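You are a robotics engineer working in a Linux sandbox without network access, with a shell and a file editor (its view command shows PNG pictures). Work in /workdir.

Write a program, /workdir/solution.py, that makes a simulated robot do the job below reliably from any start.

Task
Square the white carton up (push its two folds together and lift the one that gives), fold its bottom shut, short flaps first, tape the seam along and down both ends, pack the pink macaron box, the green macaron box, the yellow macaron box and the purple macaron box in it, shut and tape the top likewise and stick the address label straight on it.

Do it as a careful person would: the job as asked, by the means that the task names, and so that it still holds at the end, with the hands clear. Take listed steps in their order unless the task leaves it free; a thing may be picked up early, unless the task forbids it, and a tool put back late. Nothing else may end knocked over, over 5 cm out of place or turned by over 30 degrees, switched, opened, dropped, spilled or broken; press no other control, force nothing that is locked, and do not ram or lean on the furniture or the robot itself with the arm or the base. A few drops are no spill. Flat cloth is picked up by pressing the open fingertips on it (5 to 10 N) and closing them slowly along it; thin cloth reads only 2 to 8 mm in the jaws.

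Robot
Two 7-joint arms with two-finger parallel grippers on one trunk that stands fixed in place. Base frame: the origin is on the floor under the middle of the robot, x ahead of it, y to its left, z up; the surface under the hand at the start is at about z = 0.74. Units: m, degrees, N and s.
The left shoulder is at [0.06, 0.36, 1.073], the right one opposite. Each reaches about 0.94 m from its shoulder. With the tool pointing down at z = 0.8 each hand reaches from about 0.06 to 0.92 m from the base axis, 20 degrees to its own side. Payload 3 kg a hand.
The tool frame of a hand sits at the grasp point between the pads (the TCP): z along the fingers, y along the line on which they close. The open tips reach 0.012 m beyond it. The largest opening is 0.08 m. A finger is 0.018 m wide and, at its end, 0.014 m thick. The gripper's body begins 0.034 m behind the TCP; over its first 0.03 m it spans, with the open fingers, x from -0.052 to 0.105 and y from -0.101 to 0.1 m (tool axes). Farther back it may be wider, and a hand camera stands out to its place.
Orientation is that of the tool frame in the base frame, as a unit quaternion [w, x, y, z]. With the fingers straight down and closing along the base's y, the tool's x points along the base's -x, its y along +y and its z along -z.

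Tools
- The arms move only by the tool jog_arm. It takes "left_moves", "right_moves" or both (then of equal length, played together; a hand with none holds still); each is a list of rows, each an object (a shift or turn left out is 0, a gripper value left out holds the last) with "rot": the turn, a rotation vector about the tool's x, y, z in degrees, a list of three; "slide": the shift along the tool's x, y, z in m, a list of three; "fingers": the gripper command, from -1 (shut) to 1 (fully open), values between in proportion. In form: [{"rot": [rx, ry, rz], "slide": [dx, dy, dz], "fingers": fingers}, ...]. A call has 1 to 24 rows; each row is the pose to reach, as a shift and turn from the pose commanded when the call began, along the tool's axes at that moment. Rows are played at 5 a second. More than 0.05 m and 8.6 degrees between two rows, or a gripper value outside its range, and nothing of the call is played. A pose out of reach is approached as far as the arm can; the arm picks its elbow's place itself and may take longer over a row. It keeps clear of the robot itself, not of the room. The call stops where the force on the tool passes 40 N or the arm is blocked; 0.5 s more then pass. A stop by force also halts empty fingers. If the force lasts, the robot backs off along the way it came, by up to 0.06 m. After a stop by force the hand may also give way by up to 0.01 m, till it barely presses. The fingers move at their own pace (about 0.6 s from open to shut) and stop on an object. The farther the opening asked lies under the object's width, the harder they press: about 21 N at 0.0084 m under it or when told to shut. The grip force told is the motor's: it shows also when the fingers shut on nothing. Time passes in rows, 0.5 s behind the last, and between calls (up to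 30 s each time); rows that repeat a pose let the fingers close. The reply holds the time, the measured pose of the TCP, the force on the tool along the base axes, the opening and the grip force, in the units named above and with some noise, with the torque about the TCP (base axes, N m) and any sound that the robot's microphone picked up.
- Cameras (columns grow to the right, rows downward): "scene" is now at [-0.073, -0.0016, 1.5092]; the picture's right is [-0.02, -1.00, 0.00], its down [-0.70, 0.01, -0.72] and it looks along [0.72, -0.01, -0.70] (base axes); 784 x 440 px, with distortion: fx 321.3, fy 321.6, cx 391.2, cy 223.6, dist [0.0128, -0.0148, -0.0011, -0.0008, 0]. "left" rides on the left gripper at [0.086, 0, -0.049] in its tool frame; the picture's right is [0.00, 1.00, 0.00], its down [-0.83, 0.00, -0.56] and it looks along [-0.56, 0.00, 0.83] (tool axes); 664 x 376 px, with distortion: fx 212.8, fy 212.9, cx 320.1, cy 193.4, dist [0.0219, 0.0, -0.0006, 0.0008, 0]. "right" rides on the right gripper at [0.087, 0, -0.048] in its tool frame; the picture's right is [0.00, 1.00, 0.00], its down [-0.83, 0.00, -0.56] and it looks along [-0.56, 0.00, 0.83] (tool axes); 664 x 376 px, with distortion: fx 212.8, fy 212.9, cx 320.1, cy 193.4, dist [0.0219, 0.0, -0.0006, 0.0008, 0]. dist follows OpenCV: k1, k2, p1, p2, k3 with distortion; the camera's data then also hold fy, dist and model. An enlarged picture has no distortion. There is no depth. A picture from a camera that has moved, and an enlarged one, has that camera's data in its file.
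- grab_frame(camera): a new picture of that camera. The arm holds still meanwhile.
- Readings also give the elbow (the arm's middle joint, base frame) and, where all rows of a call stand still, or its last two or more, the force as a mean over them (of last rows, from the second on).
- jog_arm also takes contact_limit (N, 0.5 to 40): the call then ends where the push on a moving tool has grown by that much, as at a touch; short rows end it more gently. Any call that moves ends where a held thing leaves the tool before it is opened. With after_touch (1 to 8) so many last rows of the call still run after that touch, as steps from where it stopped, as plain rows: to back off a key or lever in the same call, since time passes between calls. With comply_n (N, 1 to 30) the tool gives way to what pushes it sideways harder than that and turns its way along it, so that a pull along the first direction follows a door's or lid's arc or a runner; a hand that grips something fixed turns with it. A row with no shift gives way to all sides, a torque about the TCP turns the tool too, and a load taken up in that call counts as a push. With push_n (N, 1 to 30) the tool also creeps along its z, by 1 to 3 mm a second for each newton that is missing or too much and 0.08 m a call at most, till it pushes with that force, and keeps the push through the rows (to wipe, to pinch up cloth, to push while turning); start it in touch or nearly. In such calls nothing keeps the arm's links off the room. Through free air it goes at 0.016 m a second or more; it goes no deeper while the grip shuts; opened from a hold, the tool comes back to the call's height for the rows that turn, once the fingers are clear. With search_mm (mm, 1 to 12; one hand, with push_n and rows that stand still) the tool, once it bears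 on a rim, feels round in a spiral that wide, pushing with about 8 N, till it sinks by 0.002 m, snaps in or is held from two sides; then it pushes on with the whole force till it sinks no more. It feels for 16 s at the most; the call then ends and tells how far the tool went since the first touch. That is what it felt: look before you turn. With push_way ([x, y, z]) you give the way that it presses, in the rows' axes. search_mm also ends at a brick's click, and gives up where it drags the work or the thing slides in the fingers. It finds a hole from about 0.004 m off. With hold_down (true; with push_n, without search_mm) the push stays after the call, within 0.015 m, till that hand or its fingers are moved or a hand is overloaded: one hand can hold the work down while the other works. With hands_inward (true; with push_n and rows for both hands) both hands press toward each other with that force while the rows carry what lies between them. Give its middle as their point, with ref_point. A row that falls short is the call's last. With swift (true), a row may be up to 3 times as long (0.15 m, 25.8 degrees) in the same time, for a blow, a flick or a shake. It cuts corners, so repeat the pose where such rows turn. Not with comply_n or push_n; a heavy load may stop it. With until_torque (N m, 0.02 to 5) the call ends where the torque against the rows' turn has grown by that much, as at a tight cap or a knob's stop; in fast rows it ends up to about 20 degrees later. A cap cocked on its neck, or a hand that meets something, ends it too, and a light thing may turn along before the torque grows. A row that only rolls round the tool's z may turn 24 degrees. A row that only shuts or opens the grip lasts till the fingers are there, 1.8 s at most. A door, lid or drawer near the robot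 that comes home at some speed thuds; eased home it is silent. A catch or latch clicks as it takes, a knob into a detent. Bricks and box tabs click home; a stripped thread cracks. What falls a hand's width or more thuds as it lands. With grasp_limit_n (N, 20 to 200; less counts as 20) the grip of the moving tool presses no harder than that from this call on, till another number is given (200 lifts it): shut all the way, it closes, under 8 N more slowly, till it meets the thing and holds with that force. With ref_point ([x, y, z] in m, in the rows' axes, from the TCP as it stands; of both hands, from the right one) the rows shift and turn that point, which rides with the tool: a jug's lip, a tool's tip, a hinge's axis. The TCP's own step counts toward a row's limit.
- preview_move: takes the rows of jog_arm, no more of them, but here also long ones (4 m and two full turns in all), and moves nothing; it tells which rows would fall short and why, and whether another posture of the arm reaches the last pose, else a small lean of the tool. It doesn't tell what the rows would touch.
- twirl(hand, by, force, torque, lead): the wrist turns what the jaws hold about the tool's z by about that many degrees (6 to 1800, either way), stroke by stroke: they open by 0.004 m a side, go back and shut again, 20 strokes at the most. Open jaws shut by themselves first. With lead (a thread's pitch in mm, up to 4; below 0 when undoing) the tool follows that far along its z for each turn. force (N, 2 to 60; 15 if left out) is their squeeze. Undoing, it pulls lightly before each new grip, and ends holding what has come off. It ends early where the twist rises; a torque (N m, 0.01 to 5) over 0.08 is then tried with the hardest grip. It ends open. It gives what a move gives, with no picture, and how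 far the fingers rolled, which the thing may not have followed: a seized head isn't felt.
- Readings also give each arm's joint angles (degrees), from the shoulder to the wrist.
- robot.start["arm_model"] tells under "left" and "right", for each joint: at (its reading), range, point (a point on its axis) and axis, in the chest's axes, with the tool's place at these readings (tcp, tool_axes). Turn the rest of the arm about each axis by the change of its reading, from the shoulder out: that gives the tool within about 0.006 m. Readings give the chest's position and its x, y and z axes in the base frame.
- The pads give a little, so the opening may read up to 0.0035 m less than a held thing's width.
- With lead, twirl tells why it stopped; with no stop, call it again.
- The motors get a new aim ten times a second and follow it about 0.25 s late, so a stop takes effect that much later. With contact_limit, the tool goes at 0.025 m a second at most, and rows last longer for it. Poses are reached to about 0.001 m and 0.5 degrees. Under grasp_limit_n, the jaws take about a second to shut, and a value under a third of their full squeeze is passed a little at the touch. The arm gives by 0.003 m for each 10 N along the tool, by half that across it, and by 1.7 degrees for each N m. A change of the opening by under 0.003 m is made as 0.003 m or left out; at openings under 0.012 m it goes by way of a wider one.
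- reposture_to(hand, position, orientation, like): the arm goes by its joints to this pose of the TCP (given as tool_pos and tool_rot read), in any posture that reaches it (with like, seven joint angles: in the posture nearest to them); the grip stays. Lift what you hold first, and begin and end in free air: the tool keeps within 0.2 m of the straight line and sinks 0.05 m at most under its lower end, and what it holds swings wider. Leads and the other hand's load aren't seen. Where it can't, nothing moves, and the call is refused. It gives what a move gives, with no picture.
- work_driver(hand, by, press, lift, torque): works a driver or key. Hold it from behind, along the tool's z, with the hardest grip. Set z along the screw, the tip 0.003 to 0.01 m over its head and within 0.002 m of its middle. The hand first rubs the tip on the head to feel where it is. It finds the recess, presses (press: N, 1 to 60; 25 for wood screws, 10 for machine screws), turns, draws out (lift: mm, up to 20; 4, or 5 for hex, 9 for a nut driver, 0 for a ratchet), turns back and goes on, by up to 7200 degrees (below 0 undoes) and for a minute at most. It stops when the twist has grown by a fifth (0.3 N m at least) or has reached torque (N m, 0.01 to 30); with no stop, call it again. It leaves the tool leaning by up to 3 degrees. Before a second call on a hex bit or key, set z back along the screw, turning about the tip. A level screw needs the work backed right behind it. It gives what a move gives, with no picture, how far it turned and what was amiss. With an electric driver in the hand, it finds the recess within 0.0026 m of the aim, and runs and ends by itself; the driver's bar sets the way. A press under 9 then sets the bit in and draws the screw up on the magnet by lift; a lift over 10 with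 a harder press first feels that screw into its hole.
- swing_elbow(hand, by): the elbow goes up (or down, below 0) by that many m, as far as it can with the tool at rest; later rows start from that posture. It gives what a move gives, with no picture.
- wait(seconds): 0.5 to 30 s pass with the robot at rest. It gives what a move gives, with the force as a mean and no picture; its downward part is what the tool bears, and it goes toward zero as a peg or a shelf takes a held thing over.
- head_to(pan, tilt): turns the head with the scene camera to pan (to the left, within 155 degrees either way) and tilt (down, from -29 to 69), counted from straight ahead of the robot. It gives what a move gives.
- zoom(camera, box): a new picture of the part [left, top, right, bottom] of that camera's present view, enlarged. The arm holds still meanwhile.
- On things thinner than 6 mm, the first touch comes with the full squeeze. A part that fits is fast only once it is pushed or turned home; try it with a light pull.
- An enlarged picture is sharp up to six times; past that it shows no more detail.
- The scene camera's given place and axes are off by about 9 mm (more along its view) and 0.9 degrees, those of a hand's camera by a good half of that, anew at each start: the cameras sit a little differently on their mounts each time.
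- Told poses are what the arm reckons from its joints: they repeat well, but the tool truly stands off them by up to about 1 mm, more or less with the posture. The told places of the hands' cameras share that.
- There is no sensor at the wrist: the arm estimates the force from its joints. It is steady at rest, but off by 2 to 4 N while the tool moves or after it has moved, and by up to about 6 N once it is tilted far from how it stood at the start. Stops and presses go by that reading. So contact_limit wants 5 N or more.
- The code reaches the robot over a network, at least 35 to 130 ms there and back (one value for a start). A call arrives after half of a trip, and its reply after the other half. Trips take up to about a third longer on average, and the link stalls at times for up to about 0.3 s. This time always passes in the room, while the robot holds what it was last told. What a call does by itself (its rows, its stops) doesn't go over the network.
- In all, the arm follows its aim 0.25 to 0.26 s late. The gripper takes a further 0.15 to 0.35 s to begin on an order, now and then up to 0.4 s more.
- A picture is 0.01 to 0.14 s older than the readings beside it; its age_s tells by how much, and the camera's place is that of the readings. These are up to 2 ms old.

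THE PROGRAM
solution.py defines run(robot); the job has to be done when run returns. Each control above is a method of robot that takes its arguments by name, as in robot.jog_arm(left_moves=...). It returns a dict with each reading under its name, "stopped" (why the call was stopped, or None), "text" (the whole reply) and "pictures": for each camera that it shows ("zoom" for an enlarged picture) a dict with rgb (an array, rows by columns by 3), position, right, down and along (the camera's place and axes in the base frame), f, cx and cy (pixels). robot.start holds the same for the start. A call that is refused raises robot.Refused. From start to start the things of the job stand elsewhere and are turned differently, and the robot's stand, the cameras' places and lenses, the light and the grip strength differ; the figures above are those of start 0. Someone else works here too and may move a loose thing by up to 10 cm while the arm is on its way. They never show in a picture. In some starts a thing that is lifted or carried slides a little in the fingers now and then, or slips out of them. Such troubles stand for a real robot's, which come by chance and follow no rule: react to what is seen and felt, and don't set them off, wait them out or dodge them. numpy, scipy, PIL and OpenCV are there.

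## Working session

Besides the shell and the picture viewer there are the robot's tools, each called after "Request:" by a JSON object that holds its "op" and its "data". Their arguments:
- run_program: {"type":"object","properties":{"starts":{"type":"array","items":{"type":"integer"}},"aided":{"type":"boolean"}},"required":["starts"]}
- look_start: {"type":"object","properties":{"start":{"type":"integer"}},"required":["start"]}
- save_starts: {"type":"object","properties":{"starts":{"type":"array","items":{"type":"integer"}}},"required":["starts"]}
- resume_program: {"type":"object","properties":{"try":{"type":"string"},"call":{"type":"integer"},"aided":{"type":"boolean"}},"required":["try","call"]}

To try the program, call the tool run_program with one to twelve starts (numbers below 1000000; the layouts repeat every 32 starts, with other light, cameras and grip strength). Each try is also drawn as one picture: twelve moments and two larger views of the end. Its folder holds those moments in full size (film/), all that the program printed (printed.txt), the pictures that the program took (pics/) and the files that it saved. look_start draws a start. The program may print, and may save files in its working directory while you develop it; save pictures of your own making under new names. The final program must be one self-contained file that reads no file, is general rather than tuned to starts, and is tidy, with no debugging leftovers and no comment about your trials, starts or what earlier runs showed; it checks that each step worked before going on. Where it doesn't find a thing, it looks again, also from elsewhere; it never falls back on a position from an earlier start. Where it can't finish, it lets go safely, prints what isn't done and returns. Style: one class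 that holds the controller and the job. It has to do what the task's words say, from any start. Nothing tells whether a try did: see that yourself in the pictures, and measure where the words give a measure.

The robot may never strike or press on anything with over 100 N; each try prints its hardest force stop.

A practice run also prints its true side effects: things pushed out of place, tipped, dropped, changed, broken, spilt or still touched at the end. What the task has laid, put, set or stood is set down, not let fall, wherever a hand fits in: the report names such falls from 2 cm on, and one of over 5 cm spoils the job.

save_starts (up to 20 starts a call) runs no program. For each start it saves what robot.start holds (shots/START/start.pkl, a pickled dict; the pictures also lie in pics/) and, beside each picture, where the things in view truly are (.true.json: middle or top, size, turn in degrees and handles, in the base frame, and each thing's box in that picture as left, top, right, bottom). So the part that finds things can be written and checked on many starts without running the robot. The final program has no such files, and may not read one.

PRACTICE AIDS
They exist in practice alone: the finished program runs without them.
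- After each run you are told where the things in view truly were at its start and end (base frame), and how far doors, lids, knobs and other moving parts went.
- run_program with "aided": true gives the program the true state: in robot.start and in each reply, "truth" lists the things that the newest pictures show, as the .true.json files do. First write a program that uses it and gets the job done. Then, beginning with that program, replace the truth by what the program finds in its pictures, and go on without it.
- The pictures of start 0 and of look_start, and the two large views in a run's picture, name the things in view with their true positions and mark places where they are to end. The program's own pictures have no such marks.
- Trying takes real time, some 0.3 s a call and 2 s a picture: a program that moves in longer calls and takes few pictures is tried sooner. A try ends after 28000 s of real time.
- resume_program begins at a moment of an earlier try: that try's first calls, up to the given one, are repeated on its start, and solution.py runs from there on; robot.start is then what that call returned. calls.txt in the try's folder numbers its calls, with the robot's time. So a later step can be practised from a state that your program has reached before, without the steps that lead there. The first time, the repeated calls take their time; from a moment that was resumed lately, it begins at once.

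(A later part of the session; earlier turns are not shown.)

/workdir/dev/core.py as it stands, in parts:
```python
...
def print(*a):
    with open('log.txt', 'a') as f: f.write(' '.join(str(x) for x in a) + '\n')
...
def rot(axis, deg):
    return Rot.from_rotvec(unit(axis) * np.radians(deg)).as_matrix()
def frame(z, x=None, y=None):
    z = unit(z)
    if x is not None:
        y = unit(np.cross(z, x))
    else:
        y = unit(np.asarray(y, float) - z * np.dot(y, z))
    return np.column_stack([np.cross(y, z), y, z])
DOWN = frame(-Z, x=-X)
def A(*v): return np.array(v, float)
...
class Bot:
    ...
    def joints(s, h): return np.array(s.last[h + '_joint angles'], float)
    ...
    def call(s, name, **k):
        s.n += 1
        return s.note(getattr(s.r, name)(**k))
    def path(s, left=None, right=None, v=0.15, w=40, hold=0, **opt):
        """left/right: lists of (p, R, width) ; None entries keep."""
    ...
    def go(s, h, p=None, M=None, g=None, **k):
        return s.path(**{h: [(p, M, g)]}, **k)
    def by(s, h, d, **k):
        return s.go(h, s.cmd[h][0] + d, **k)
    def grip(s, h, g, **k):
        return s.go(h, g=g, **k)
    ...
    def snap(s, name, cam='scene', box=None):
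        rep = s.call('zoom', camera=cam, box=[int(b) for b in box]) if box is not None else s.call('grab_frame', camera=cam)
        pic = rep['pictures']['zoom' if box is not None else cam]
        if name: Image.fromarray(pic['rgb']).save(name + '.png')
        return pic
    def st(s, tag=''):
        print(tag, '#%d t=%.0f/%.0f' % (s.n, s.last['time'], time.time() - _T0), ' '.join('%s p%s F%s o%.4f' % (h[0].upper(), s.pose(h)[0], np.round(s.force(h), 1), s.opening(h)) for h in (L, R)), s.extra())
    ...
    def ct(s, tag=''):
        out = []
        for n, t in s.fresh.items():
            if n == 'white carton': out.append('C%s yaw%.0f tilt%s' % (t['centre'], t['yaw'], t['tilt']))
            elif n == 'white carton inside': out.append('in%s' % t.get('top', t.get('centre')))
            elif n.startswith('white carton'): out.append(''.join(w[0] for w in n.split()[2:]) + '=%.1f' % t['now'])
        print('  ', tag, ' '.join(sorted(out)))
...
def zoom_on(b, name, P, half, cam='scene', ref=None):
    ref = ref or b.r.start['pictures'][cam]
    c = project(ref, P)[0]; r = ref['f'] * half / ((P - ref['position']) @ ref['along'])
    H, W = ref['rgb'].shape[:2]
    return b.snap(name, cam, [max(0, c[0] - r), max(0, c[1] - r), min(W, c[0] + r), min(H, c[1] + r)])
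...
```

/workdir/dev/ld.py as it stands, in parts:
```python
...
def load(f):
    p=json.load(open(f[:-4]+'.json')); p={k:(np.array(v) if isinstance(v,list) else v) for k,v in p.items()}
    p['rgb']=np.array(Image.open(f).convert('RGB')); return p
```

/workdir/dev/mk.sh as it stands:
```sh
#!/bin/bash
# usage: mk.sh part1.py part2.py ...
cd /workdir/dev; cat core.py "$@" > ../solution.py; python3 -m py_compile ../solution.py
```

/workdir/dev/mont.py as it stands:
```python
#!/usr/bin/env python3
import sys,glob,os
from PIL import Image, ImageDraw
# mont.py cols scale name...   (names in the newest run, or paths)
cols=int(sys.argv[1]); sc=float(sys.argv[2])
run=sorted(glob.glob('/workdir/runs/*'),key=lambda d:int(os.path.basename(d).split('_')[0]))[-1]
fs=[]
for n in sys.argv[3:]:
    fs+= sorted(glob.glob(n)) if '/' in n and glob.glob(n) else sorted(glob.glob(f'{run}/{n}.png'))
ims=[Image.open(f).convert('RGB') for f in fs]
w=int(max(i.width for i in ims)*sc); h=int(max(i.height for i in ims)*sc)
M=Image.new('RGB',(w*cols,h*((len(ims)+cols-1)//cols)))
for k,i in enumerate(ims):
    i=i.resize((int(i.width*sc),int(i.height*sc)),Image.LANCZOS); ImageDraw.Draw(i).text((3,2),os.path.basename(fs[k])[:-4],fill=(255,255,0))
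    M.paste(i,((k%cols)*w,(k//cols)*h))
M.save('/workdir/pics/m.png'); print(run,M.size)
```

View /workdir/start0/pics/000_scene.png

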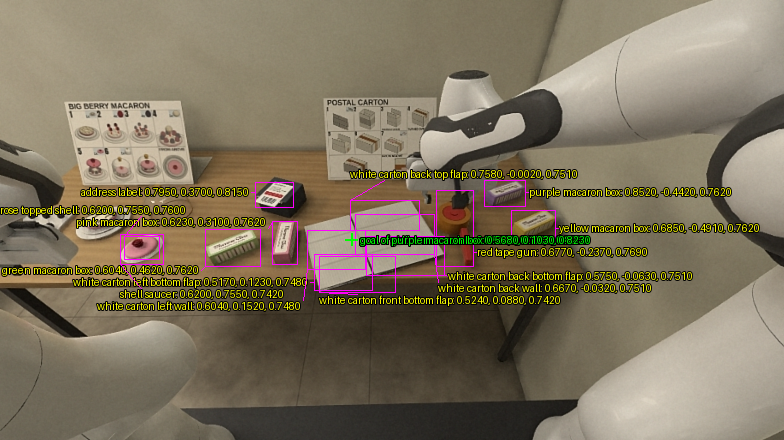

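```bash
cd /workdir; cat shots/12/pics/000_scene.true.json | python3 -c "
import json,sys
d=json.load(sys.stdin)
for t in (d if isinstance(d,list) else d.get('things',d)): print(t)
"; cat runs/010_start76/log.txt | cut -c1-250; ls runs/010_start76 pics; cat dev/ld.py dev/lay.py
```

```text
{'name': 'white carton', 'centre': [0.64, 0.111, 0.742], 'size': [0.23, 0.111, 0.004], 'yaw': -92.0, 'tilt': 0, 'foot_top_z': [0.74, 0.743]}
{'name': 'pink macaron box', 'centre': [0.496, 0.338, 0.762], 'size': [0.138, 0.047, 0.045], 'yaw': 34.0, 'tilt': 0, 'foot_top_z': [0.74, 0.785], 'box': [248, 236, 286, 283]}
{'name': 'white carton inside', 'top': [0.59, 0.113, 0.823], 'size': [0.218, 0.148], 'yaw': -92.0}
{'name': 'green macaron box', 'centre': [0.671, 0.499, 0.762], 'size': [0.138, 0.047, 0.045], 'yaw': 156.0, 'tilt': 0, 'foot_top_z': [0.74, 0.785], 'box': [205, 205, 251, 239]}
{'name': 'yellow macaron box', 'centre': [0.539, -0.418, 0.762], 'size': [0.138, 0.047, 0.045], 'yaw': -178.0, 'tilt': 0, 'foot_top_z': [0.74, 0.785], 'box': [497, 218, 531, 261]}
{'name': 'purple macaron box', 'centre': [0.859, -0.394, 0.762], 'size': [0.138, 0.047, 0.045], 'yaw': -66.0, 'tilt': 0, 'foot_top_z': [0.74, 0.785], 'box': [461, 162, 501, 188]}
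{'name': 'address label', 'centre': [0.703, 0.334, 0.815], 'size': [0.076, 0.114, 0.0], 'yaw': -100.0, 'tilt': 0, 'foot_top_z': [0.814, 0.816], 'box': [259, 188, 294, 212]}
{'name': 'white carton left bottom flap', 'centre': [0.549, 0.15, 0.748], 'handles': [[0.515, 0.125, 0.749]], 'moves': 'turns', 'axis': [-0.04, -1.0, 0.03], 'pivot': [0.589, 0.148, 0.748], 'now': 0.0, 'shut_open': [90.0, 0.0], 'box': [306, 235, 358, 257]}
{'name': 'white carton front bottom flap', 'centre': [0.543, 0.115, 0.742], 'handles': [[0.513, 0.153, 0.742]], 'moves': 'turns', 'axis': [0.04, 1.0, 0.0], 'pivot': [0.584, 0.113, 0.742], 'now': 0.0, 'shut_open': [90.0, 0.0], 'box': [306, 237, 379, 259]}
{'name': 'red tape gun', 'centre': [0.608, -0.247, 0.769], 'size': [0.307, 0.125, 0.058], 'yaw': -2.0, 'tilt': 0, 'foot_top_z': [0.74, 0.798], 'handles': [[0.514, -0.261, 0.769]], 'box': [434, 185, 473, 264]}
{'name': 'white carton left wall', 'centre': [0.641, 0.146, 0.748], 'moves': 'turns', 'axis': [-1.0, 0.04, 0.0], 'pivot': [0.638, 0.066, 0.749], 'now': 2.0, 'shut_open': [90.0, 0.0], 'box': [309, 212, 360, 237]}
{'name': 'label feeder', 'centre': [0.729, 0.329, 0.777], 'size': [0.12, 0.118, 0.075], 'yaw': -100.0, 'tilt': 0, 'foot_top_z': [0.74, 0.815], 'box': [258, 182, 307, 220]}
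{'name': 'white carton back bottom flap', 'centre': [0.538, -0.045, 0.751], 'handles': [[0.504, -0.081, 0.751]], 'moves': 'turns', 'axis': [-0.04, -1.0, 0.0], 'pivot': [0.578, -0.047, 0.751], 'now': 0.0, 'shut_open': [90.0, 0.0], 'box': [358, 236, 432, 257]}
{'name': 'white carton back wall', 'centre': [0.634, -0.049, 0.751], 'moves': 'turns', 'axis': [-1.0, 0.04, 0.0], 'pivot': [0.63, -0.164, 0.749], 'now': 178.0, 'shut_open': [90.0, 0.0], 'box': [359, 211, 430, 236]}
{'name': 'white carton left top flap', 'centre': [0.733, 0.143, 0.748], 'handles': [[0.766, 0.142, 0.748]], 'moves': 'turns', 'axis': [0.04, 1.0, -0.03], 'pivot': [0.693, 0.144, 0.748], 'now': 0.0, 'shut_open': [90.0, 0.0], 'box': [315, 196, 361, 213]}
{'name': 'white carton front top flap', 'centre': [0.736, 0.107, 0.742], 'handles': [[0.768, 0.106, 0.742]], 'moves': 'turns', 'axis': [-0.04, -1.0, 0.0], 'pivot': [0.695, 0.109, 0.742], 'now': 0.0, 'shut_open': [90.0, 0.0]}
/workdir/runs/010_start76 ['.link', 'solution.py', 'printed.txt', 'pics']
f 343.6 var 2
    C[0.542, 0.131, 0.742] yaw-92 tilt0 bbf=0.0 btf=0.0 bw=178.0 fbf=0.1 ftf=0.1 in[0.492, 0.132, 0.823] lbf=0.0 ltf=0.0 lw=2.0
 #5 t=8/15 L p[0.54   0.1699 0.8106] F[ 0.9  3.5 -1. ] o0.0400 R p[ 0.5298 -0.0705  0.8123] F[1.1 0.1 0.1] o0.0400 taken
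down #6 t=10/18 L p[0.5469 0.2645 0.7545] F[-0.1  2.3 -1. ] o0.0400 R p[ 0.5316 -0.1636  0.754 ] F[0.8 0.9 1.5] o0.0400 
push #7 t=12/21 L p[0.547  0.2535 0.7539] F[ 1.1 20.4  1.4] o0.0400 R p[ 0.5319 -0.1525  0.7528] F[ -3.  -19.9   6.3] o0.0397 
    C[0.542, 0.13, 0.742] yaw-92 tilt0 bbf=0.0 btf=0.0 bw=178.0 fbf=0.1 ftf=0.1 in[0.492, 0.132, 0.823] lbf=0.0 ltf=0.0 lw=2.0
arc4 #8 t=14/25 L p[0.5464 0.2527 0.7776] F[ 0.9 20.2  0. ] o0.0400 R p[ 0.5319 -0.1525  0.7527] F[ -3.1 -20.    5.9] o0.0397 
    C[0.542, 0.13, 0.754] yaw-92 tilt6 bbf=0.0 btf=0.0 bw=172.2 fbf=0.1 ftf=0.1 in[0.492, 0.123, 0.835] lbf=0.0 ltf=0.0 lw=7.8
arc10 #9 t=16/32 L p[0.5467 0.2464 0.8168] F[-0.9 16.   2.1] o0.0400 R p[ 0.532  -0.1522  0.7527] F[ -2.9 -19.1   6.2] o0.0397 
    C[0.542, 0.127, 0.773] yaw-92 tilt16 bbf=0.0 btf=0.0 bw=162.1 fbf=0.1 ftf=0.1 in[0.492, 0.107, 0.852] lbf=0.0 ltf=0.0 lw=17.9
arc16 #10 t=18/36 L p[0.5466 0.2349 0.8557] F[1.6 8.6 1.8] o0.0400 R p[ 0.532  -0.1497  0.7528] F[ -2.9 -11.8   6.3] o0.0397 
    C[0.542, 0.123, 0.793] yaw-92 tilt26 bbf=0.0 btf=0.0 bw=151.8 fbf=0.1 ftf=0.1 in[0.491, 0.089, 0.866] lbf=0.0 ltf=0.0 lw=28.2
air45 #11 t=21/42 L p[0.5461 0.2445 0.9349] F[ 1.2  4.  -0.4] o0.0400 R p[ 0.5319 -0.1429  0.9348] F[ 0.6 -1.4 -1.7] o0.0400 
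    C[0.541, 0.123, 0.892] yaw-92 tilt16 bbf=0.0 btf=0.0 bw=138.3 fbf=0.1 ftf=0.1 in[0.491, 0.103, 0.971] lbf=0.0 ltf=0.0 lw=41.7
air60 #12 t=22/45 L p[0.5463 0.2341 0.9347] F[2.4 5.6 0. ] o0.0400 R p[ 0.5328 -0.132   0.9348] F[ 0.3 -2.9 -1.6] o0.0400 
    C[0.541, 0.117, 0.88] yaw-92 tilt22 bbf=0.0 btf=0.0 bw=122.4 fbf=0.1 ftf=0.1 in[0.491, 0.088, 0.956] lbf=0.0 ltf=0.0 lw=57.6
air75 #13 t=23/47 L p[0.5449 0.2198 0.9346] F[ 1.   3.3 -1.5] o0.0400 R p[ 0.5334 -0.1181  0.9349] F[ 0.2 -1.  -0.6] o0.0400 
    C[0.54, 0.107, 0.869] yaw-92 tilt28 bbf=0.0 btf=0.0 bw=105.8 fbf=0.1 ftf=0.1 in[0.49, 0.07, 0.942] lbf=0.0 ltf=0.0 lw=74.2
air90 #14 t=24/50 L p[0.5446 0.2034 0.9342] F[0.3 3.4 0. ] o0.0400 R p[ 0.5336 -0.1018  0.9345] F[-0.6 -0.9  0.1] o0.0400 
    C[0.54, 0.096, 0.86] yaw-92 tilt34 bbf=0.0 btf=0.0 bw=90.1 fbf=0.1 ftf=0.1 in[0.489, 0.052, 0.929] lbf=0.0 ltf=0.0 lw=89.9
air100 #15 t=25/52 L p[0.5447 0.192  0.9338] F[ 1.9  2.8 -0.5] o0.0400 R p[ 0.5338 -0.09    0.935 ] F[-0.7 -2.5  0.1] o0.0400 
    C[0.54, 0.088, 0.856] yaw-93 tilt37 bbf=0.0 btf=0.0 bw=79.7 fbf=0.1 ftf=0.1 in[0.489, 0.04, 0.921] lbf=0.0 ltf=0.0 lw=100.3
air110 #16 t=26/54 L p[0.5443 0.1803 0.9329] F[1.7 3.9 0.8] o0.0400 R p[ 0.5348 -0.0775  0.9347] F[ 0.  -1.2 -1.2] o0.0400 
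    C[0.54, 0.079, 0.852] yaw-92 tilt40 bbf=0.0 btf=0.0 bw=69.8 fbf=0.1 ftf=0.1 in[0.489, 0.028, 0.915] lbf=0.0 ltf=0.0 lw=110.2
air118 #17 t=27/56 L p[0.5437 0.1692 0.9315] F[0.8 2.6 1.7] o0.0400 R p[ 0.5347 -0.0669  0.9347] F[ 0.2 -0.7 -0.5] o0.0400 
    C[0.539, 0.07, 0.849] yaw-92 tilt42 bbf=0.0 btf=0.0 bw=61.4 fbf=0.1 ftf=0.1 in[0.488, 0.017, 0.91] lbf=0.0 ltf=0.0 lw=118.6
air125 #18 t=28/59 L p[0.5432 0.1597 0.9299] F[1.1 0.8 2.7] o0.0400 R p[ 0.5356 -0.0567  0.9348] F[ 0.3 -1.2 -0.9] o0.0400 
    C[0.539, 0.063, 0.845] yaw-92 tilt44 bbf=0.0 btf=0.0 bw=54.3 fbf=0.1 ftf=0.1 in[0.488, 0.008, 0.904] lbf=0.0 ltf=0.0 lw=125.7
low #20 t=30/63 L p[0.5433 0.161  0.9047] F[0.2 4.9 4.3] o0.0400 R p[ 0.5359 -0.0576  0.9107] F[ 0.6 -0.8  3.3] o0.0400 
    C[0.539, 0.064, 0.821] yaw-92 tilt44 bbf=0.0 btf=0.0 bw=55.2 ftf=0.1 in[0.488, 0.009, 0.88] lbf=0.0 ltf=0.0 lw=124.8 rbf=-0.0 rw=124.8
back115 #21 t=31/65 L p[0.5439 0.1741 0.9008] F[2.2 5.1 0.9] o0.0400 R p[ 0.5359 -0.0706  0.907 ] F[ 1.2 -1.3  2.9] o0.0400 
    C[0.54, 0.071, 0.816] yaw-92 tilt41 bbf=0.0 btf=0.0 bw=64.4 fbf=0.1 in[0.489, 0.02, 0.878] lbf=0.0 ltf=0.0 lw=115.6 rbf=-0.0 rw=115.6
back107 #22 t=32/68 L p[0.5442 0.1833 0.8966] F[1.8 3.7 0.6] o0.0400 R p[ 0.5359 -0.0818  0.9035] F[-0.5 -3.5 10.9] o0.0400 
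    C[0.541, 0.078, 0.807] yaw-92 tilt35 bbf=0.0 btf=0.0 bw=74.6 fbf=0.1 in[0.489, 0.034, 0.874] lbf=0.0 ltf=0.0 lw=105.4 rbf=-0.0 rw=105.4
back99 #23 t=33/70 L p[0.545  0.1941 0.8908] F[2.2 5.2 2.3] o0.0400 R p[ 0.5357 -0.0931  0.8951] F[ 1.2 -4.8  8.7] o0.0400 
    C[0.542, 0.101, 0.782] yaw-92 tilt20 bbf=0.0 btf=0.0 bw=96.9 fbf=0.0 in[0.491, 0.074, 0.858] lbf=0.0 ltf=0.0 lw=83.1 rbf=-0.0 rw=83.1
back91 #24 t=34/72 L p[0.5443 0.2022 0.8834] F[0.  0.3 3.7] o0.0400 R p[ 0.5333 -0.1003  0.8836] F[0.7 0.4 0.6] o0.0400 
    C[0.541, 0.119, 0.742] yaw-92 tilt0 bbf=0.0 btf=0.0 bw=124.7 ftf=0.0 in[0.491, 0.12, 0.823] lbf=0.0 ltf=0.0 lw=55.3 rbf=-0.0 rw=55.3
back83 #25 t=35/75 L p[0.5454 0.2114 0.8745] F[1.3 1.5 2.3] o0.0400 R p[ 0.5327 -0.1098  0.8747] F[-1.4  1.2  2.3] o0.0400 
    C[0.541, 0.121, 0.742] yaw-92 tilt0 bbf=0.0 btf=0.0 bw=130.0 ftf=0.0 in[0.491, 0.123, 0.823] lbf=0.0 ltf=0.0 lw=50.0 rbf=-0.0 rw=50.0
    C[0.541, 0.121, 0.742] yaw-92 tilt0 bbf=0.0 btf=0.0 bw=130.0 in[0.491, 0.123, 0.823] lbf=0.0 ltf=0.0 lw=50.0 rbf=-0.0 rw=50.0
    C[0.541, 0.121, 0.742] yaw-92 tilt0 bbf=0.0 btf=0.0 bw=130.0 in[0.491, 0.123, 0.823] lbf=0.0 ltf=0.0 lw=50.0 rbf=-0.0 rw=50.0
pics:
m.png
m0.png
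m1.png

runs/010_start76:
calls.txt
film
film.png
log.txt
pics
printed.txt
s1.png
s2.png
solution.py
import json,pickle,glob,sys
exec(open('/workdir/dev/core.py').read()); import builtins; print=builtins.print
def load(f):
    p=json.load(open(f[:-4]+'.json')); p={k:(np.array(v) if isinstance(v,list) else v) for k,v in p.items()}
    p['rgb']=np.array(Image.open(f).convert('RGB')); return p
import pickle,json,numpy as np,cv2
exec(open('core.py').read()); import builtins; print=builtins.print
tiles=[]
for s in range(16):
    st=pickle.load(open(f'../shots/{s}/start.pkl','rb')); T={}
    for c in ('scene','left','right'):
        d=json.load(open(f'../shots/{s}/pics/000_{c}.true.json')); k=[k for k in d if isinstance(d[k],list)][0]
        T.update({x['name']:x for x in d[k]})
    im=ortho(st['pictures']['scene'],A(0,0,.745),-Y,-X,(-.7,.65),(-1.05,-.3),res=.0035,grid=.1)
    tiles.append(im)
    i=T['white carton inside']; a=rot(Z,i['yaw'])@X; c=np.array(i['top'])+np.cross(Z,a)*.05+a*.08
    f=lambda n:'%.2f %.2f %4.0f'%(*T[n]['centre'][:2],T[n]['yaw']) if n in T else '-'
    print(s,'flat %.2f %.2f %.0f'%(c[0],c[1],i['yaw']),'| gun',f('red tape gun'),'| lab',f('address label'),'| P',f('pink macaron box'),'G',f('green macaron box'),'Y',f('yellow macaron box'),'V',f('purple macaron box'),'| leaf',f('leaflet'))
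Image.fromarray(np.vstack([np.hstack(tiles[i*4:i*4+4]) for i in range(4)])).save('../pics/m.png')
```

```bash
cd /workdir; python3 dev/lay.py | cut -c1-260
```

```text
Traceback (most recent call last):
  File "/workdir/dev/lay.py", line 2, in <module>
    exec(open('core.py').read()); import builtins; print=builtins.print
         ~~~~^^^^^^^^^^^
FileNotFoundError: [Errno 2] No such file or directory: 'core.py'
```

```bash
cd /workdir/dev; python3 lay.py | cut -c1-260; cp ../pics/m.png ../pics/layouts.png
```

```text
0 flat 0.64 0.04 -71 | gun 0.68 -0.24   -3 | lab 0.80 0.37 -111 | P 0.62 0.31 -176 G 0.60 0.46  -57 Y 0.69 -0.49  -63 V 0.85 -0.44  114 | leaf -
1 flat 0.60 0.12 -86 | gun 0.66 -0.20    2 | lab 0.76 0.40  -90 | P 0.57 0.36    1 G 0.52 0.53  130 Y 0.72 -0.42   26 V 0.74 -0.33   -1 | leaf -
2 flat 0.61 0.06 -77 | gun 0.67 -0.26    0 | lab 0.71 0.38 -105 | P 0.53 0.32  -11 G 0.50 0.46  -13 Y 0.53 -0.46  -39 V 0.66 -0.46  112 | leaf -
3 flat 0.70 0.05 -90 | gun 0.71 -0.25    2 | lab 0.81 0.35  -90 | P 0.62 0.31    1 G 0.65 0.41 -164 Y 0.64 -0.42  -48 V 0.78 -0.43   90 | leaf -
4 flat 0.62 0.05 -90 | gun 0.75 -0.20   -3 | lab 0.75 0.39  -67 | P 0.57 0.34    4 G 0.59 0.52  108 Y 0.56 -0.39   76 V 0.75 -0.42  172 | leaf -
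5 flat 0.69 0.05 -109 | gun 0.75 -0.26    8 | lab 0.76 0.37  -79 | P 0.58 0.31    1 G 0.60 0.48  156 Y 0.62 -0.47 -146 V 0.87 -0.40    9 | leaf -
6 flat 0.65 0.05 -90 | gun 0.66 -0.25    2 | lab 0.76 0.35  -90 | P 0.62 0.29   -8 G 0.59 0.49   92 Y 0.62 -0.40   77 V 0.81 -0.45 -116 | leaf -
7 flat 0.63 -0.03 -70 | gun 0.65 -0.29   -5 | lab 0.79 0.33 -111 | P 0.58 0.24   14 G 0.66 0.39 -125 Y 0.55 -0.47  -67 V 0.72 -0.55  176 | leaf -
8 flat 0.71 -0.08 -86 | gun 0.64 -0.33  -15 | lab 0.84 0.25  -94 | P 0.54 0.39  100 G 0.74 0.28   70 Y 0.61 -0.59 -164 V 0.68 -0.47    0 | leaf -
9 flat 0.66 -0.04 -100 | gun 0.61 -0.31   11 | lab 0.77 0.27  -73 | P 0.52 0.24    9 G 0.60 0.38  -49 Y 0.72 -0.57  -70 V 0.50 -0.48   -2 | leaf -
10 flat 0.65 0.10 -90 | gun 0.66 -0.20    2 | lab 0.76 0.40  -90 | P 0.64 0.38  -63 G 0.57 0.52  -15 Y 0.59 -0.40   63 V 0.85 -0.03  -86 | leaf -
11 flat 0.65 -0.05 -90 | gun 0.66 -0.35    2 | lab 0.76 0.25  -90 | P 0.57 0.21    1 G 0.63 0.32   36 Y 0.59 -0.57 -168 V 0.78 -0.51 -175 | leaf -
12 flat 0.64 0.03 -92 | gun 0.61 -0.25   -2 | lab 0.70 0.33 -100 | P 0.50 0.34   34 G 0.67 0.50  156 Y 0.54 -0.42 -178 V 0.86 -0.39  -66 | leaf -
13 flat 0.70 0.05 -90 | gun 0.71 -0.25    2 | lab 0.81 0.35  -90 | P 0.80 0.46   -3 G 0.66 0.35 -176 Y 0.83 -0.44  -38 V 0.73 -0.41   88 | leaf -
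14 flat 0.64 -0.03 -91 | gun 0.61 -0.30    2 | lab 0.70 0.30  -90 | P 0.45 0.33 -114 G 0.58 0.42 -112 Y 0.48 -0.49  -44 V 0.75 -0.43    8 | leaf -
15 flat 0.58 0.07 -94 | gun 0.68 -0.23    7 | lab 0.74 0.39  -97 | P 0.60 0.34   -8 G 0.59 0.49  -20 Y 0.61 -0.41  -44 V 0.84 -0.43 -150 | leaf -
```

View /workdir/pics/layouts.png

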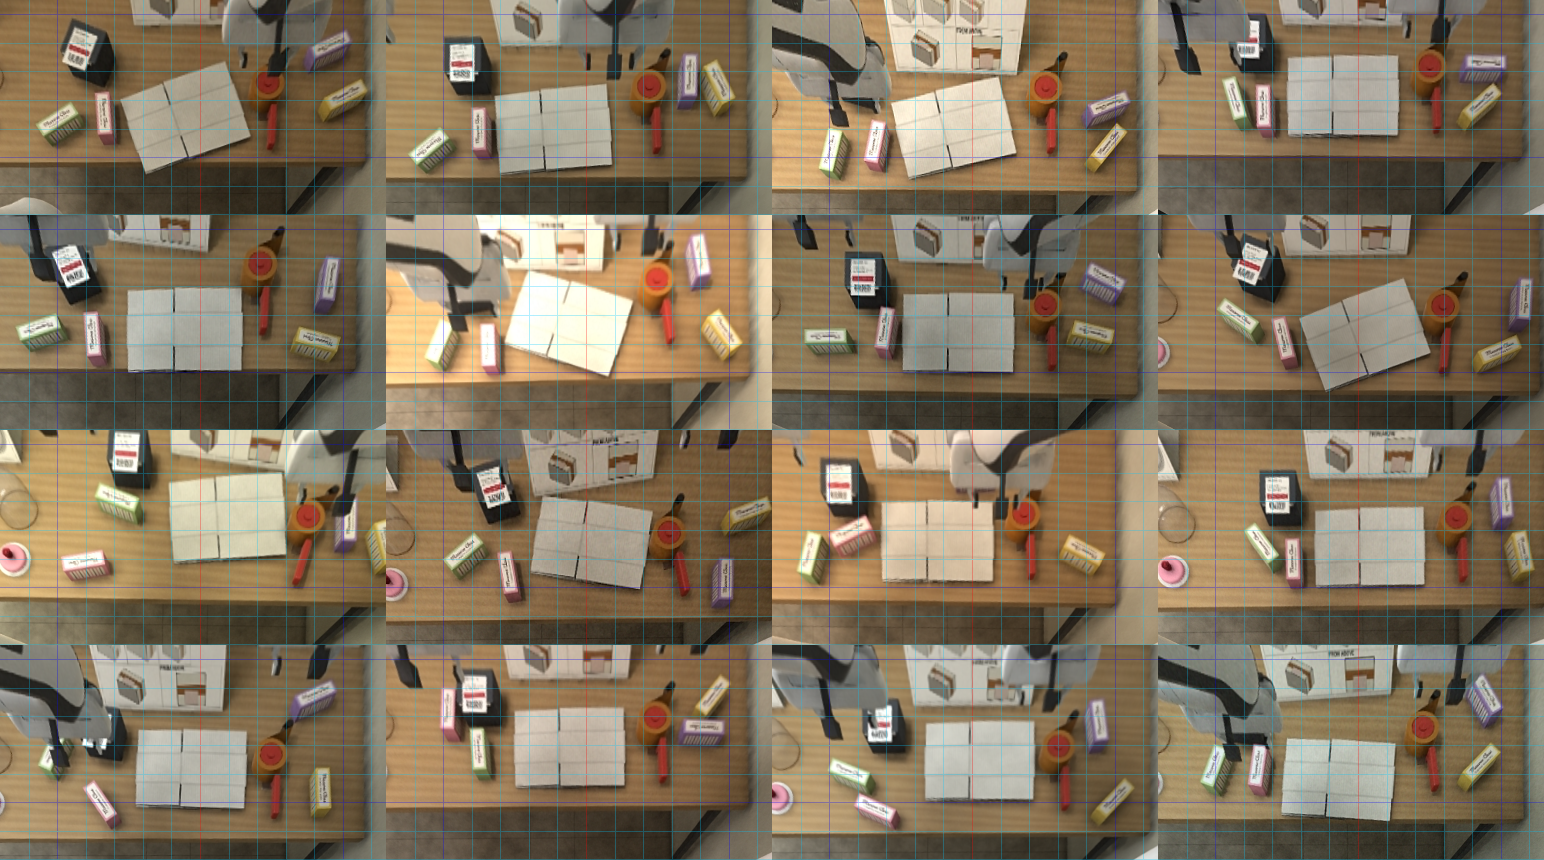

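View /workdir/runs/010_start76/film.png

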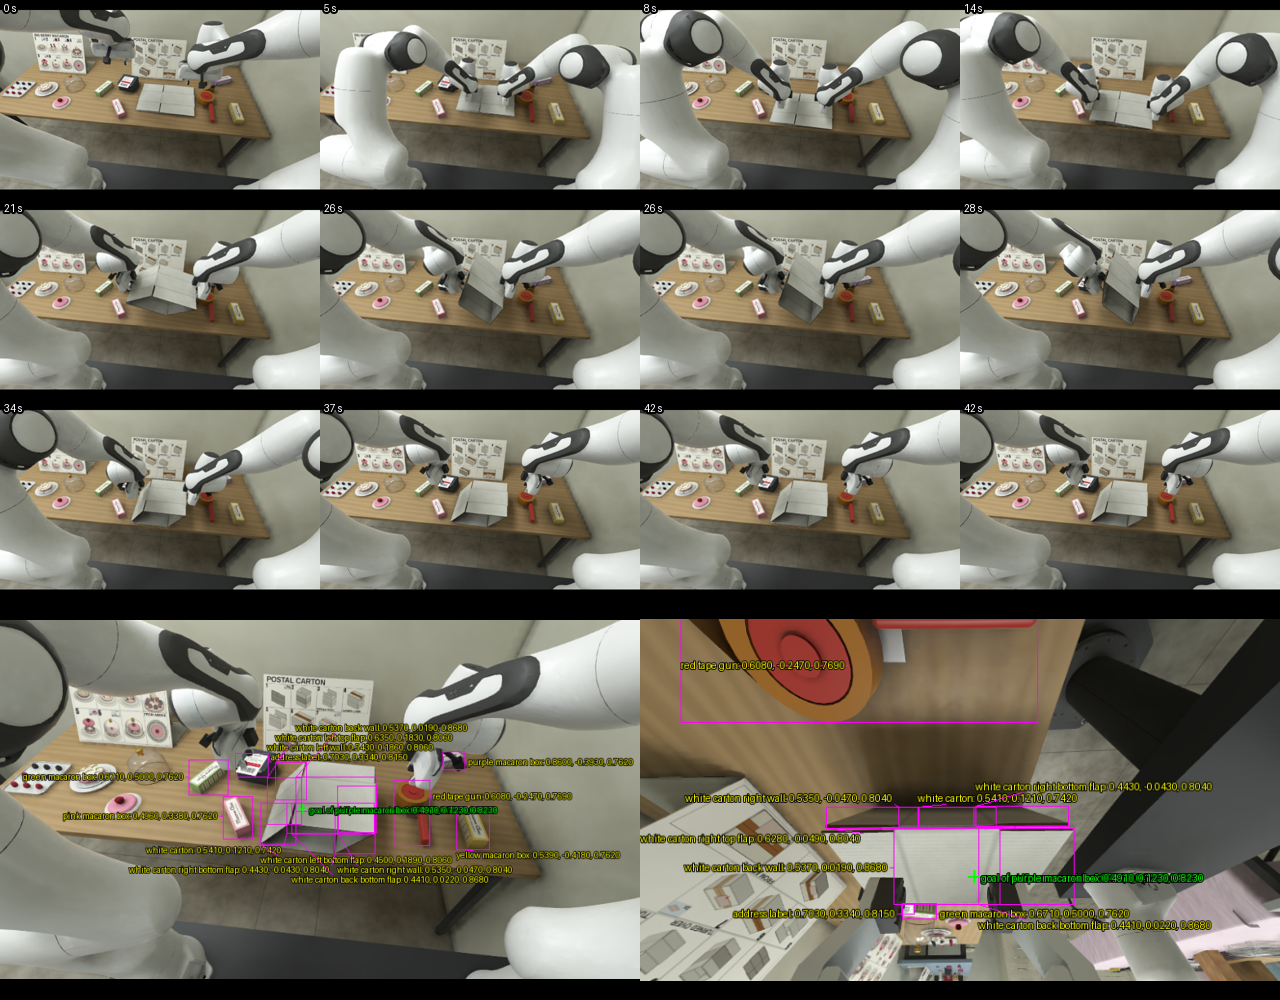

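```bash
cd /workdir; ls runs/00[2-8]*/*.png | tr '\n' ' '; cat dev/e2.py | head -40
```

```text
runs/002_start12/carton.png runs/002_start12/film.png runs/002_start12/gun.png runs/002_start12/label.png runs/002_start12/rsheet.png runs/002_start12/sheet.png runs/003_start12/film.png runs/003_start12/g_side.png runs/003_start12/g_side2.png runs/003_start12/g_top.png runs/003_start12/g_top2.png runs/003_start12/g_top_full.png runs/003_start12/l_front.png runs/003_start12/l_side.png runs/003_start12/l_top.png runs/003_start12/sheet1.png runs/003_start12/sheet2.png runs/003_start12/sheet3.png runs/004_start12/a0.png runs/004_start12/a1.png runs/004_start12/a2.png runs/004_start12/a3.png runs/004_start12/film.png runs/005_start12/a0.png runs/005_start12/a2.png runs/005_start12/a3.png runs/005_start12/film.png runs/006_start12/f0.png runs/006_start12/f1.png runs/006_start12/film.png runs/007_start12/f1.png runs/007_start12/f2.png runs/007_start12/film.png runs/008_start12/film.png runs/008_start12/h0.png runs/008_start12/h1.png runs/008_start12/h2.png runs/008_start12/h3.png runs/008_start3/film.png runs/008_start3/h0.png runs/008_start3/h1.png runs/008_start3/h2.png runs/008_start3/h3.png runs/008_start6/film.png runs/008_start6/h0.png runs/008_start6/h1.png runs/008_start6/h2.png runs/008_start6/h3.png def run(robot):
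    b = Bot(robot)
    ML = frame(-Z, x=Y); MR = frame(-Z, x=-Y)
    b.path(left=[(A(.60,.15,1.0),DOWN,0),(A(.64,.15,.78),ML,0)], right=[(A(.60,-.09,1.0),DOWN,0),(A(.63,-.09,.78),MR,0)],v=.24)
    b.path(left=[(A(.64,.15,.760),)], right=[(A(.63,-.09,.763),)],v=.04); b.st()
    b.path(left=[(b.cmd[L][0]+A(-.10,0,0),)], right=[(b.cmd[R][0]+A(-.10,0,0),)], v=.08); b.st('slid')
    b.path(left=[(b.cmd[L][0]+A(0,0,.05),)], right=[(b.cmd[R][0]+A(0,0,.05),)]); b.st()
    b.snap('a0'); b.ct(); b.st()
    T=b.truth['white carton']; a=rot(Z,T['yaw'])@X; c=np.array(T['centre']); c[2]=.74
    lf=c-a*.115; rf=c+a*.275
    print(lf,rf)
    b.path(left=[(lf-a*.018+Z*.07,),(lf-a*.018+Z*.014,)], right=[(rf+a*.018+Z*.07,),(rf+a*.018+Z*.014,)],v=.08); b.st('down')
    for k in range(8):
        b.path(left=[(b.cmd[L][0]+a*.002,)], right=[(b.cmd[R][0]-a*.002,)],v=.02); b.st('push%d'%k); b.ct()
        if b.force(R)@a>9: break
    b.snap('a2'); b.ct()
    p0=b.cmd[R][0]
    for th in (6,10,15,20,25,30):
        t=np.radians(th); t0=np.radians(2)
        b.go(R,p0+a*.16*(np.cos(t)-np.cos(t0))+Z*.16*(np.sin(t)-np.sin(t0)),v=.04); b.st('th%d'%th); b.ct()
    b.snap('a3'); b.ct()
```

```bash
cd /workdir; dev/mont.py 2 1.0 runs/003_start12/g_side.png runs/003_start12/g_side2.png runs/003_start12/g_top.png runs/003_start12/g_top2.png runs/003_start12/sheet1.png runs/003_start12/sheet2.png
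```

```text
/workdir/runs/010_start108 (1568, 1329)
```

View /workdir/pics/m.png

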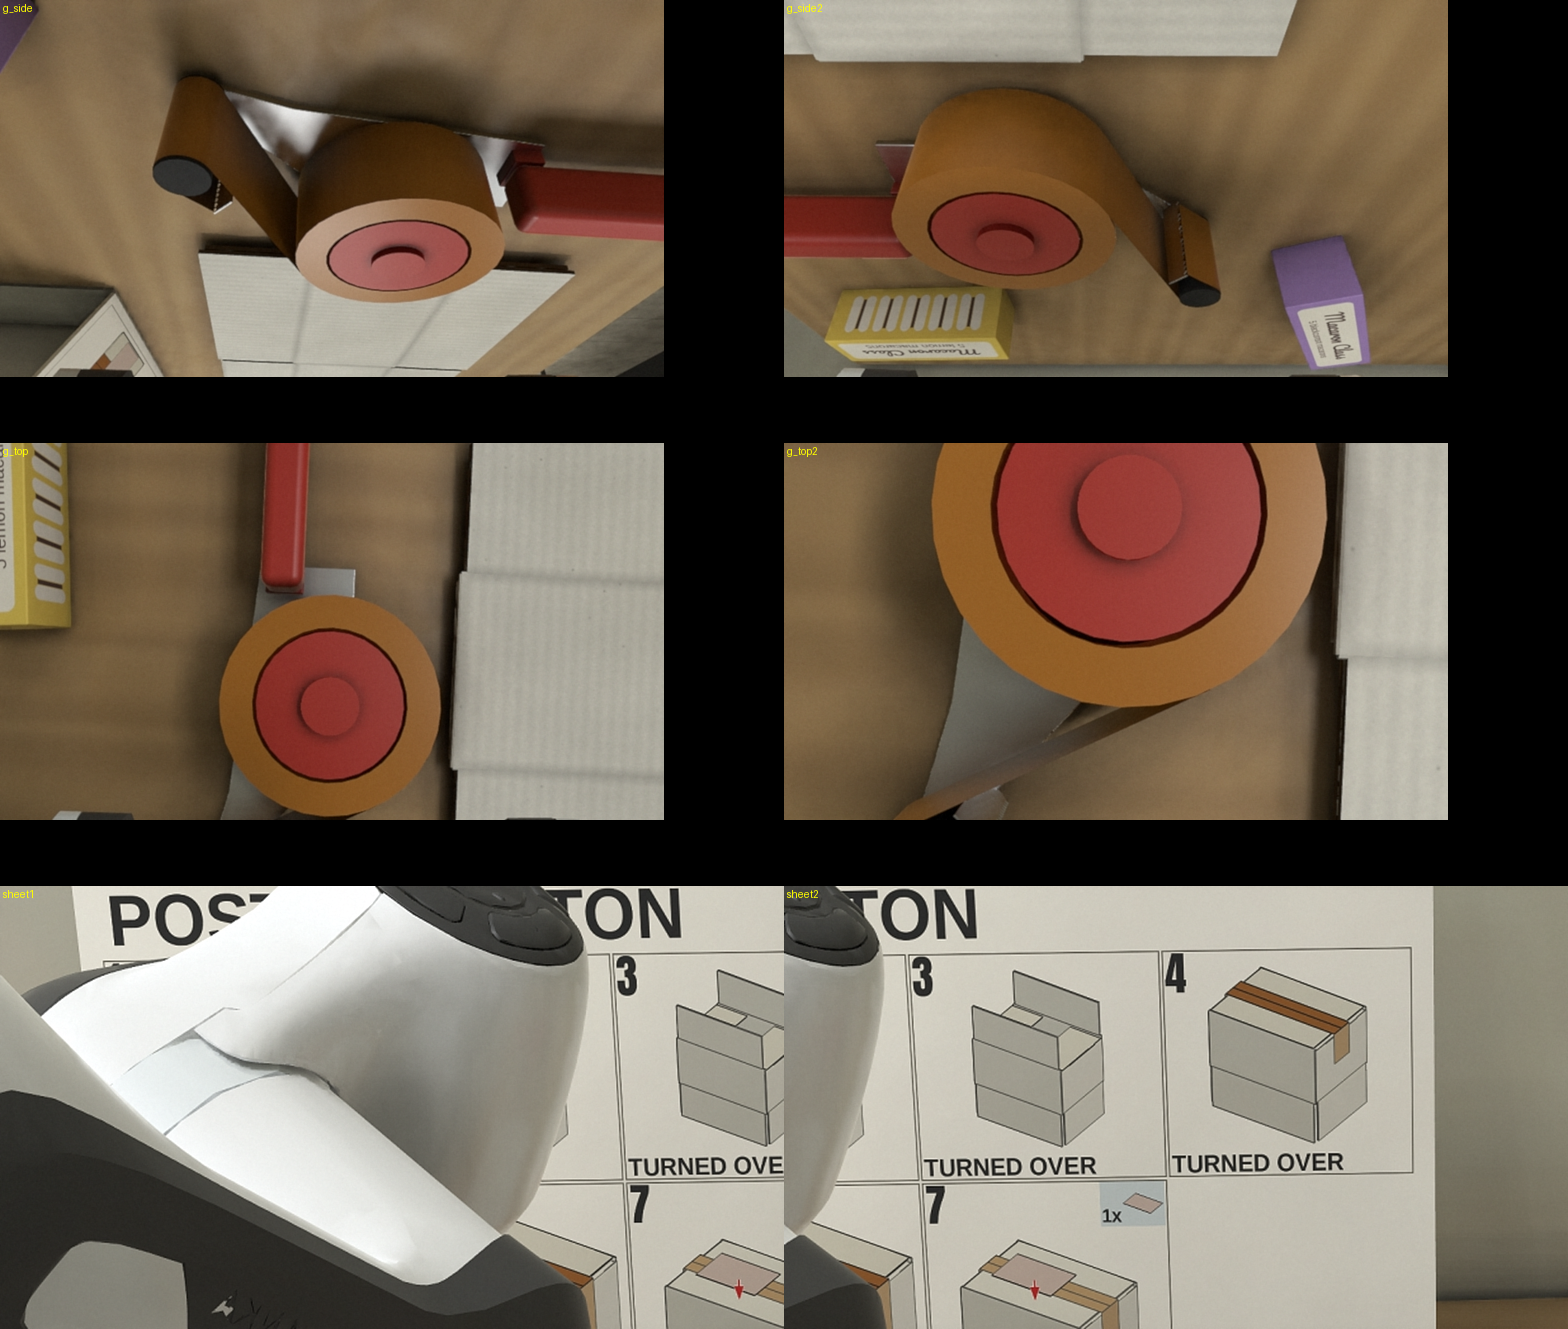

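```bash
cd /workdir/dev; cat >> core.py <<'EOF'

import os
def start_no(): return int(re.search(r'_start(\d+)', os.getcwd()).group(1))
def variant(): return start_no() // 32
LL,WW=.23,.16
def diag(th): return np.sqrt(LL*LL+WW*WW+2*LL*WW*np.cos(np.radians(th)))
def alpha(th): t=np.radians(th); return np.degrees(np.arctan2(LL*np.sin(t),WW+LL*np.cos(t)))
EOF
cat > e6.py <<'EOF'
def gun_test(b, beta):
    T=b.truth['red tape gun']; G0=rot(Z,T['yaw']); c=np.array(T['centre'])
    u,v,w=G0.T
    p=c+u*(-.04 if beta==0 else -.05)+v*-.0165; p[2]=.768
    M=frame(-w*np.cos(np.radians(beta))+u*np.sin(np.radians(beta)),x=-u if beta==0 else u)
    roller=c+u*.1415-v*.0505; roller[2]=.769
    kM=G0.T@M; kp=G0.T@(p-roller)
    def hand(r,G): return r+G@kp,G@kM
    b.path(left=[(A(.56,.17,.95),frame(-Z,x=Y),0),(A(.56,.17,.78),)],v=.24)
    b.go(L,A(.56,.17,.758),v=.04); b.st('L press')
    if beta: b.go(R,p+Z*.15,frame(-Z,x=Y),.05,v=.2)
    b.go(R,p+Z*.12,M,.05,v=.2); b.call('wait',seconds=.5); b.st('above')
    b.go(R,p,v=.1); b.grip(R,0); b.st('grip'); print(b.last['right_gripper_force'])
    b.by(R,Z*.1,v=.08); b.call('wait',seconds=1); b.st('lift'); print(b.last['right_torque'])
    zoom_on(b,'g0',p+Z*.1+u*.05,.2); print(b.fresh.get('red tape gun'))
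    G=np.column_stack([-Z,X,-Y])
    r=A(.74,-.06,.80)
    b.path(right=[hand(r+Z*.12,G),hand(r,G)],v=.15,w=30); b.call('wait',seconds=.5); b.st('over'); print(b.joints(R), b.last['right_torque'])
    zoom_on(b,'g1',r+Z*.1,.2); print(b.fresh.get('red tape gun'))
    r[2]=.755
    b.go(R,*hand(r,G),contact_limit=6,v=.03); b.st('touch'); print(b.last['right_torque'])
    r=b.cmd[R][0]-G@kp; print('roller',r)
    r[2]-=.002
    b.go(R,*hand(r,G),v=.03); b.st('press'); print(b.last['right_torque'])
    zoom_on(b,'g2',r+Z*.03,.1); print(b.fresh.get('red tape gun'))
    for k in range(3):
        r=r-X*.05
        b.go(R,*hand(r,G),v=.05); b.st('roll'); print(b.last['right_torque'])
    zoom_on(b,'g3',r+Z*.03+X*.07,.14); print(b.fresh.get('red tape gun'), list(b.fresh))
    for a in (15,30,38):
        b.go(R,*hand(r,rot(Y,a)@G),v=.05); b.st('tilt%d'%a); print(b.last['right_torque'])
    zoom_on(b,'g4',r+Z*.03+X*.07,.14); print(b.fresh.get('red tape gun'))
    b.go(R,*hand(r+A(-.02,0,.03),rot(Y,38)@G),v=.03); b.st('lift'); print(b.last['right_torque'])
    zoom_on(b,'g5',r+Z*.03+X*.07,.14)
    b.go(R,*hand(r+A(-.04,0,.05),rot(Y,60)@G),v=.03); b.st('lift2'); print(b.last['right_torque'])
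    zoom_on(b,'g6',r+Z*.03+X*.07,.14); print(b.fresh.get('red tape gun'), list(b.fresh))
def square_test(b, thmax, secs):
    ML = frame(-Z, x=Y); MR = frame(-Z, x=-Y)
    b.path(left=[(A(.60,.15,1.0),DOWN,.025),(A(.64,.15,.78),ML)], right=[(A(.60,-.09,1.0),DOWN,.025),(A(.63,-.09,.78),MR)],v=.24)
    b.path(left=[(A(.64,.15,.760),)], right=[(A(.63,-.09,.763),)],v=.04)
    b.path(left=[(b.cmd[L][0]+A(-.10,0.02,0),)], right=[(b.cmd[R][0]+A(-.10,0.02,0),)], v=.1)
    b.path(left=[(b.cmd[L][0]+A(0,0,.05),)], right=[(b.cmd[R][0]+A(0,0,.05),)])
    a=rot(Z,-92)@X; c=A(.541,.131,.747); cx=np.cross(Z,a); c=c-cx*.022
    lf=c-a*.115; rf=c+a*.275
    def hands(pl,pr,tl,tr,pitch=0):
        P=rot(-a,pitch)
        Ml=P@rot(cx,-tl)@frame(-Z,x=-a); Mr=P@rot(cx,tr)@frame(-Z,x=a); k=A(-.009,0,.007)
        return (pl-Ml@k,Ml),(pr-Mr@k,Mr)
    def do(ws,**k):
        hs=[hands(*w) for w in ws]; b.path(left=[h[0] for h in hs],right=[h[1] for h in hs],**k)
    do([(lf-a*.01+Z*.05,rf+a*.01+Z*.05,0,0),(lf-a*.01,rf+a*.01,0,0)],v=.1); b.st('down')
    pr=rf-a*.009-Z*.002
    do([(lf+a*.009,pr,0,0)],v=.02)
    def arc(g): return pr+.372*(-a*np.cos(np.radians(g))+Z*np.sin(np.radians(g)))
    do([(arc(g),pr,0,0) for g in (1,2,3,4,6,8,10,13,16)],v=.04); b.st('arc'); b.ct()
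    C=(lf+rf)/2; C[2]=.96
    def air(th,C=C,pitch=0,t=12):
        D=diag(th)+.004; al=alpha(th)
        return C-a*D/2,C+a*D/2,max(t,al-42),t,pitch
    do([air(45),air(60),air(75,t=20),air(90,t=25)],v=.08); b.st('air'); b.ct()
    for pt in (30,60,75,90):
        do([air(90,C,pt,25)],v=.08,w=25); b.st('pitch%d'%pt); b.ct(); print(b.joints(L),b.joints(R))
    b.snap('s0')
    C2=C.copy(); C2[2]=.74+.139+.022; C2[0]=.53
    do([air(90,C2,90,25)],v=.05); b.st('set'); b.ct()
    for th in range(100,thmax+1,10):
        do([air(th,C2,90,25)],v=.04); b.st('bend%d'%th); b.ct()
    b.snap('s1')
    for k in range(3): b.call('wait',seconds=secs/3); b.st(); b.ct()
    for th in range(thmax-15,59,-15):
        do([air(th,C2,90,25)],v=.04); b.st('back%d'%th); b.ct()
    do([air(40,C2,90,25),air(40,C2+Z*.2,90,25),air(40,C2+Z*.3,0,0)],v=.15)
    b.snap('s2'); b.ct()
    b.call('wait',seconds=5); b.ct()
def run(robot):
    b = Bot(robot); var=variant()
    if var<2: gun_test(b,[0,35][var])
    else: square_test(b,*[(120,3),(120,30),(140,6)][var-2])
EOF
./mk.sh e6.py
```

```text
(no output)
```

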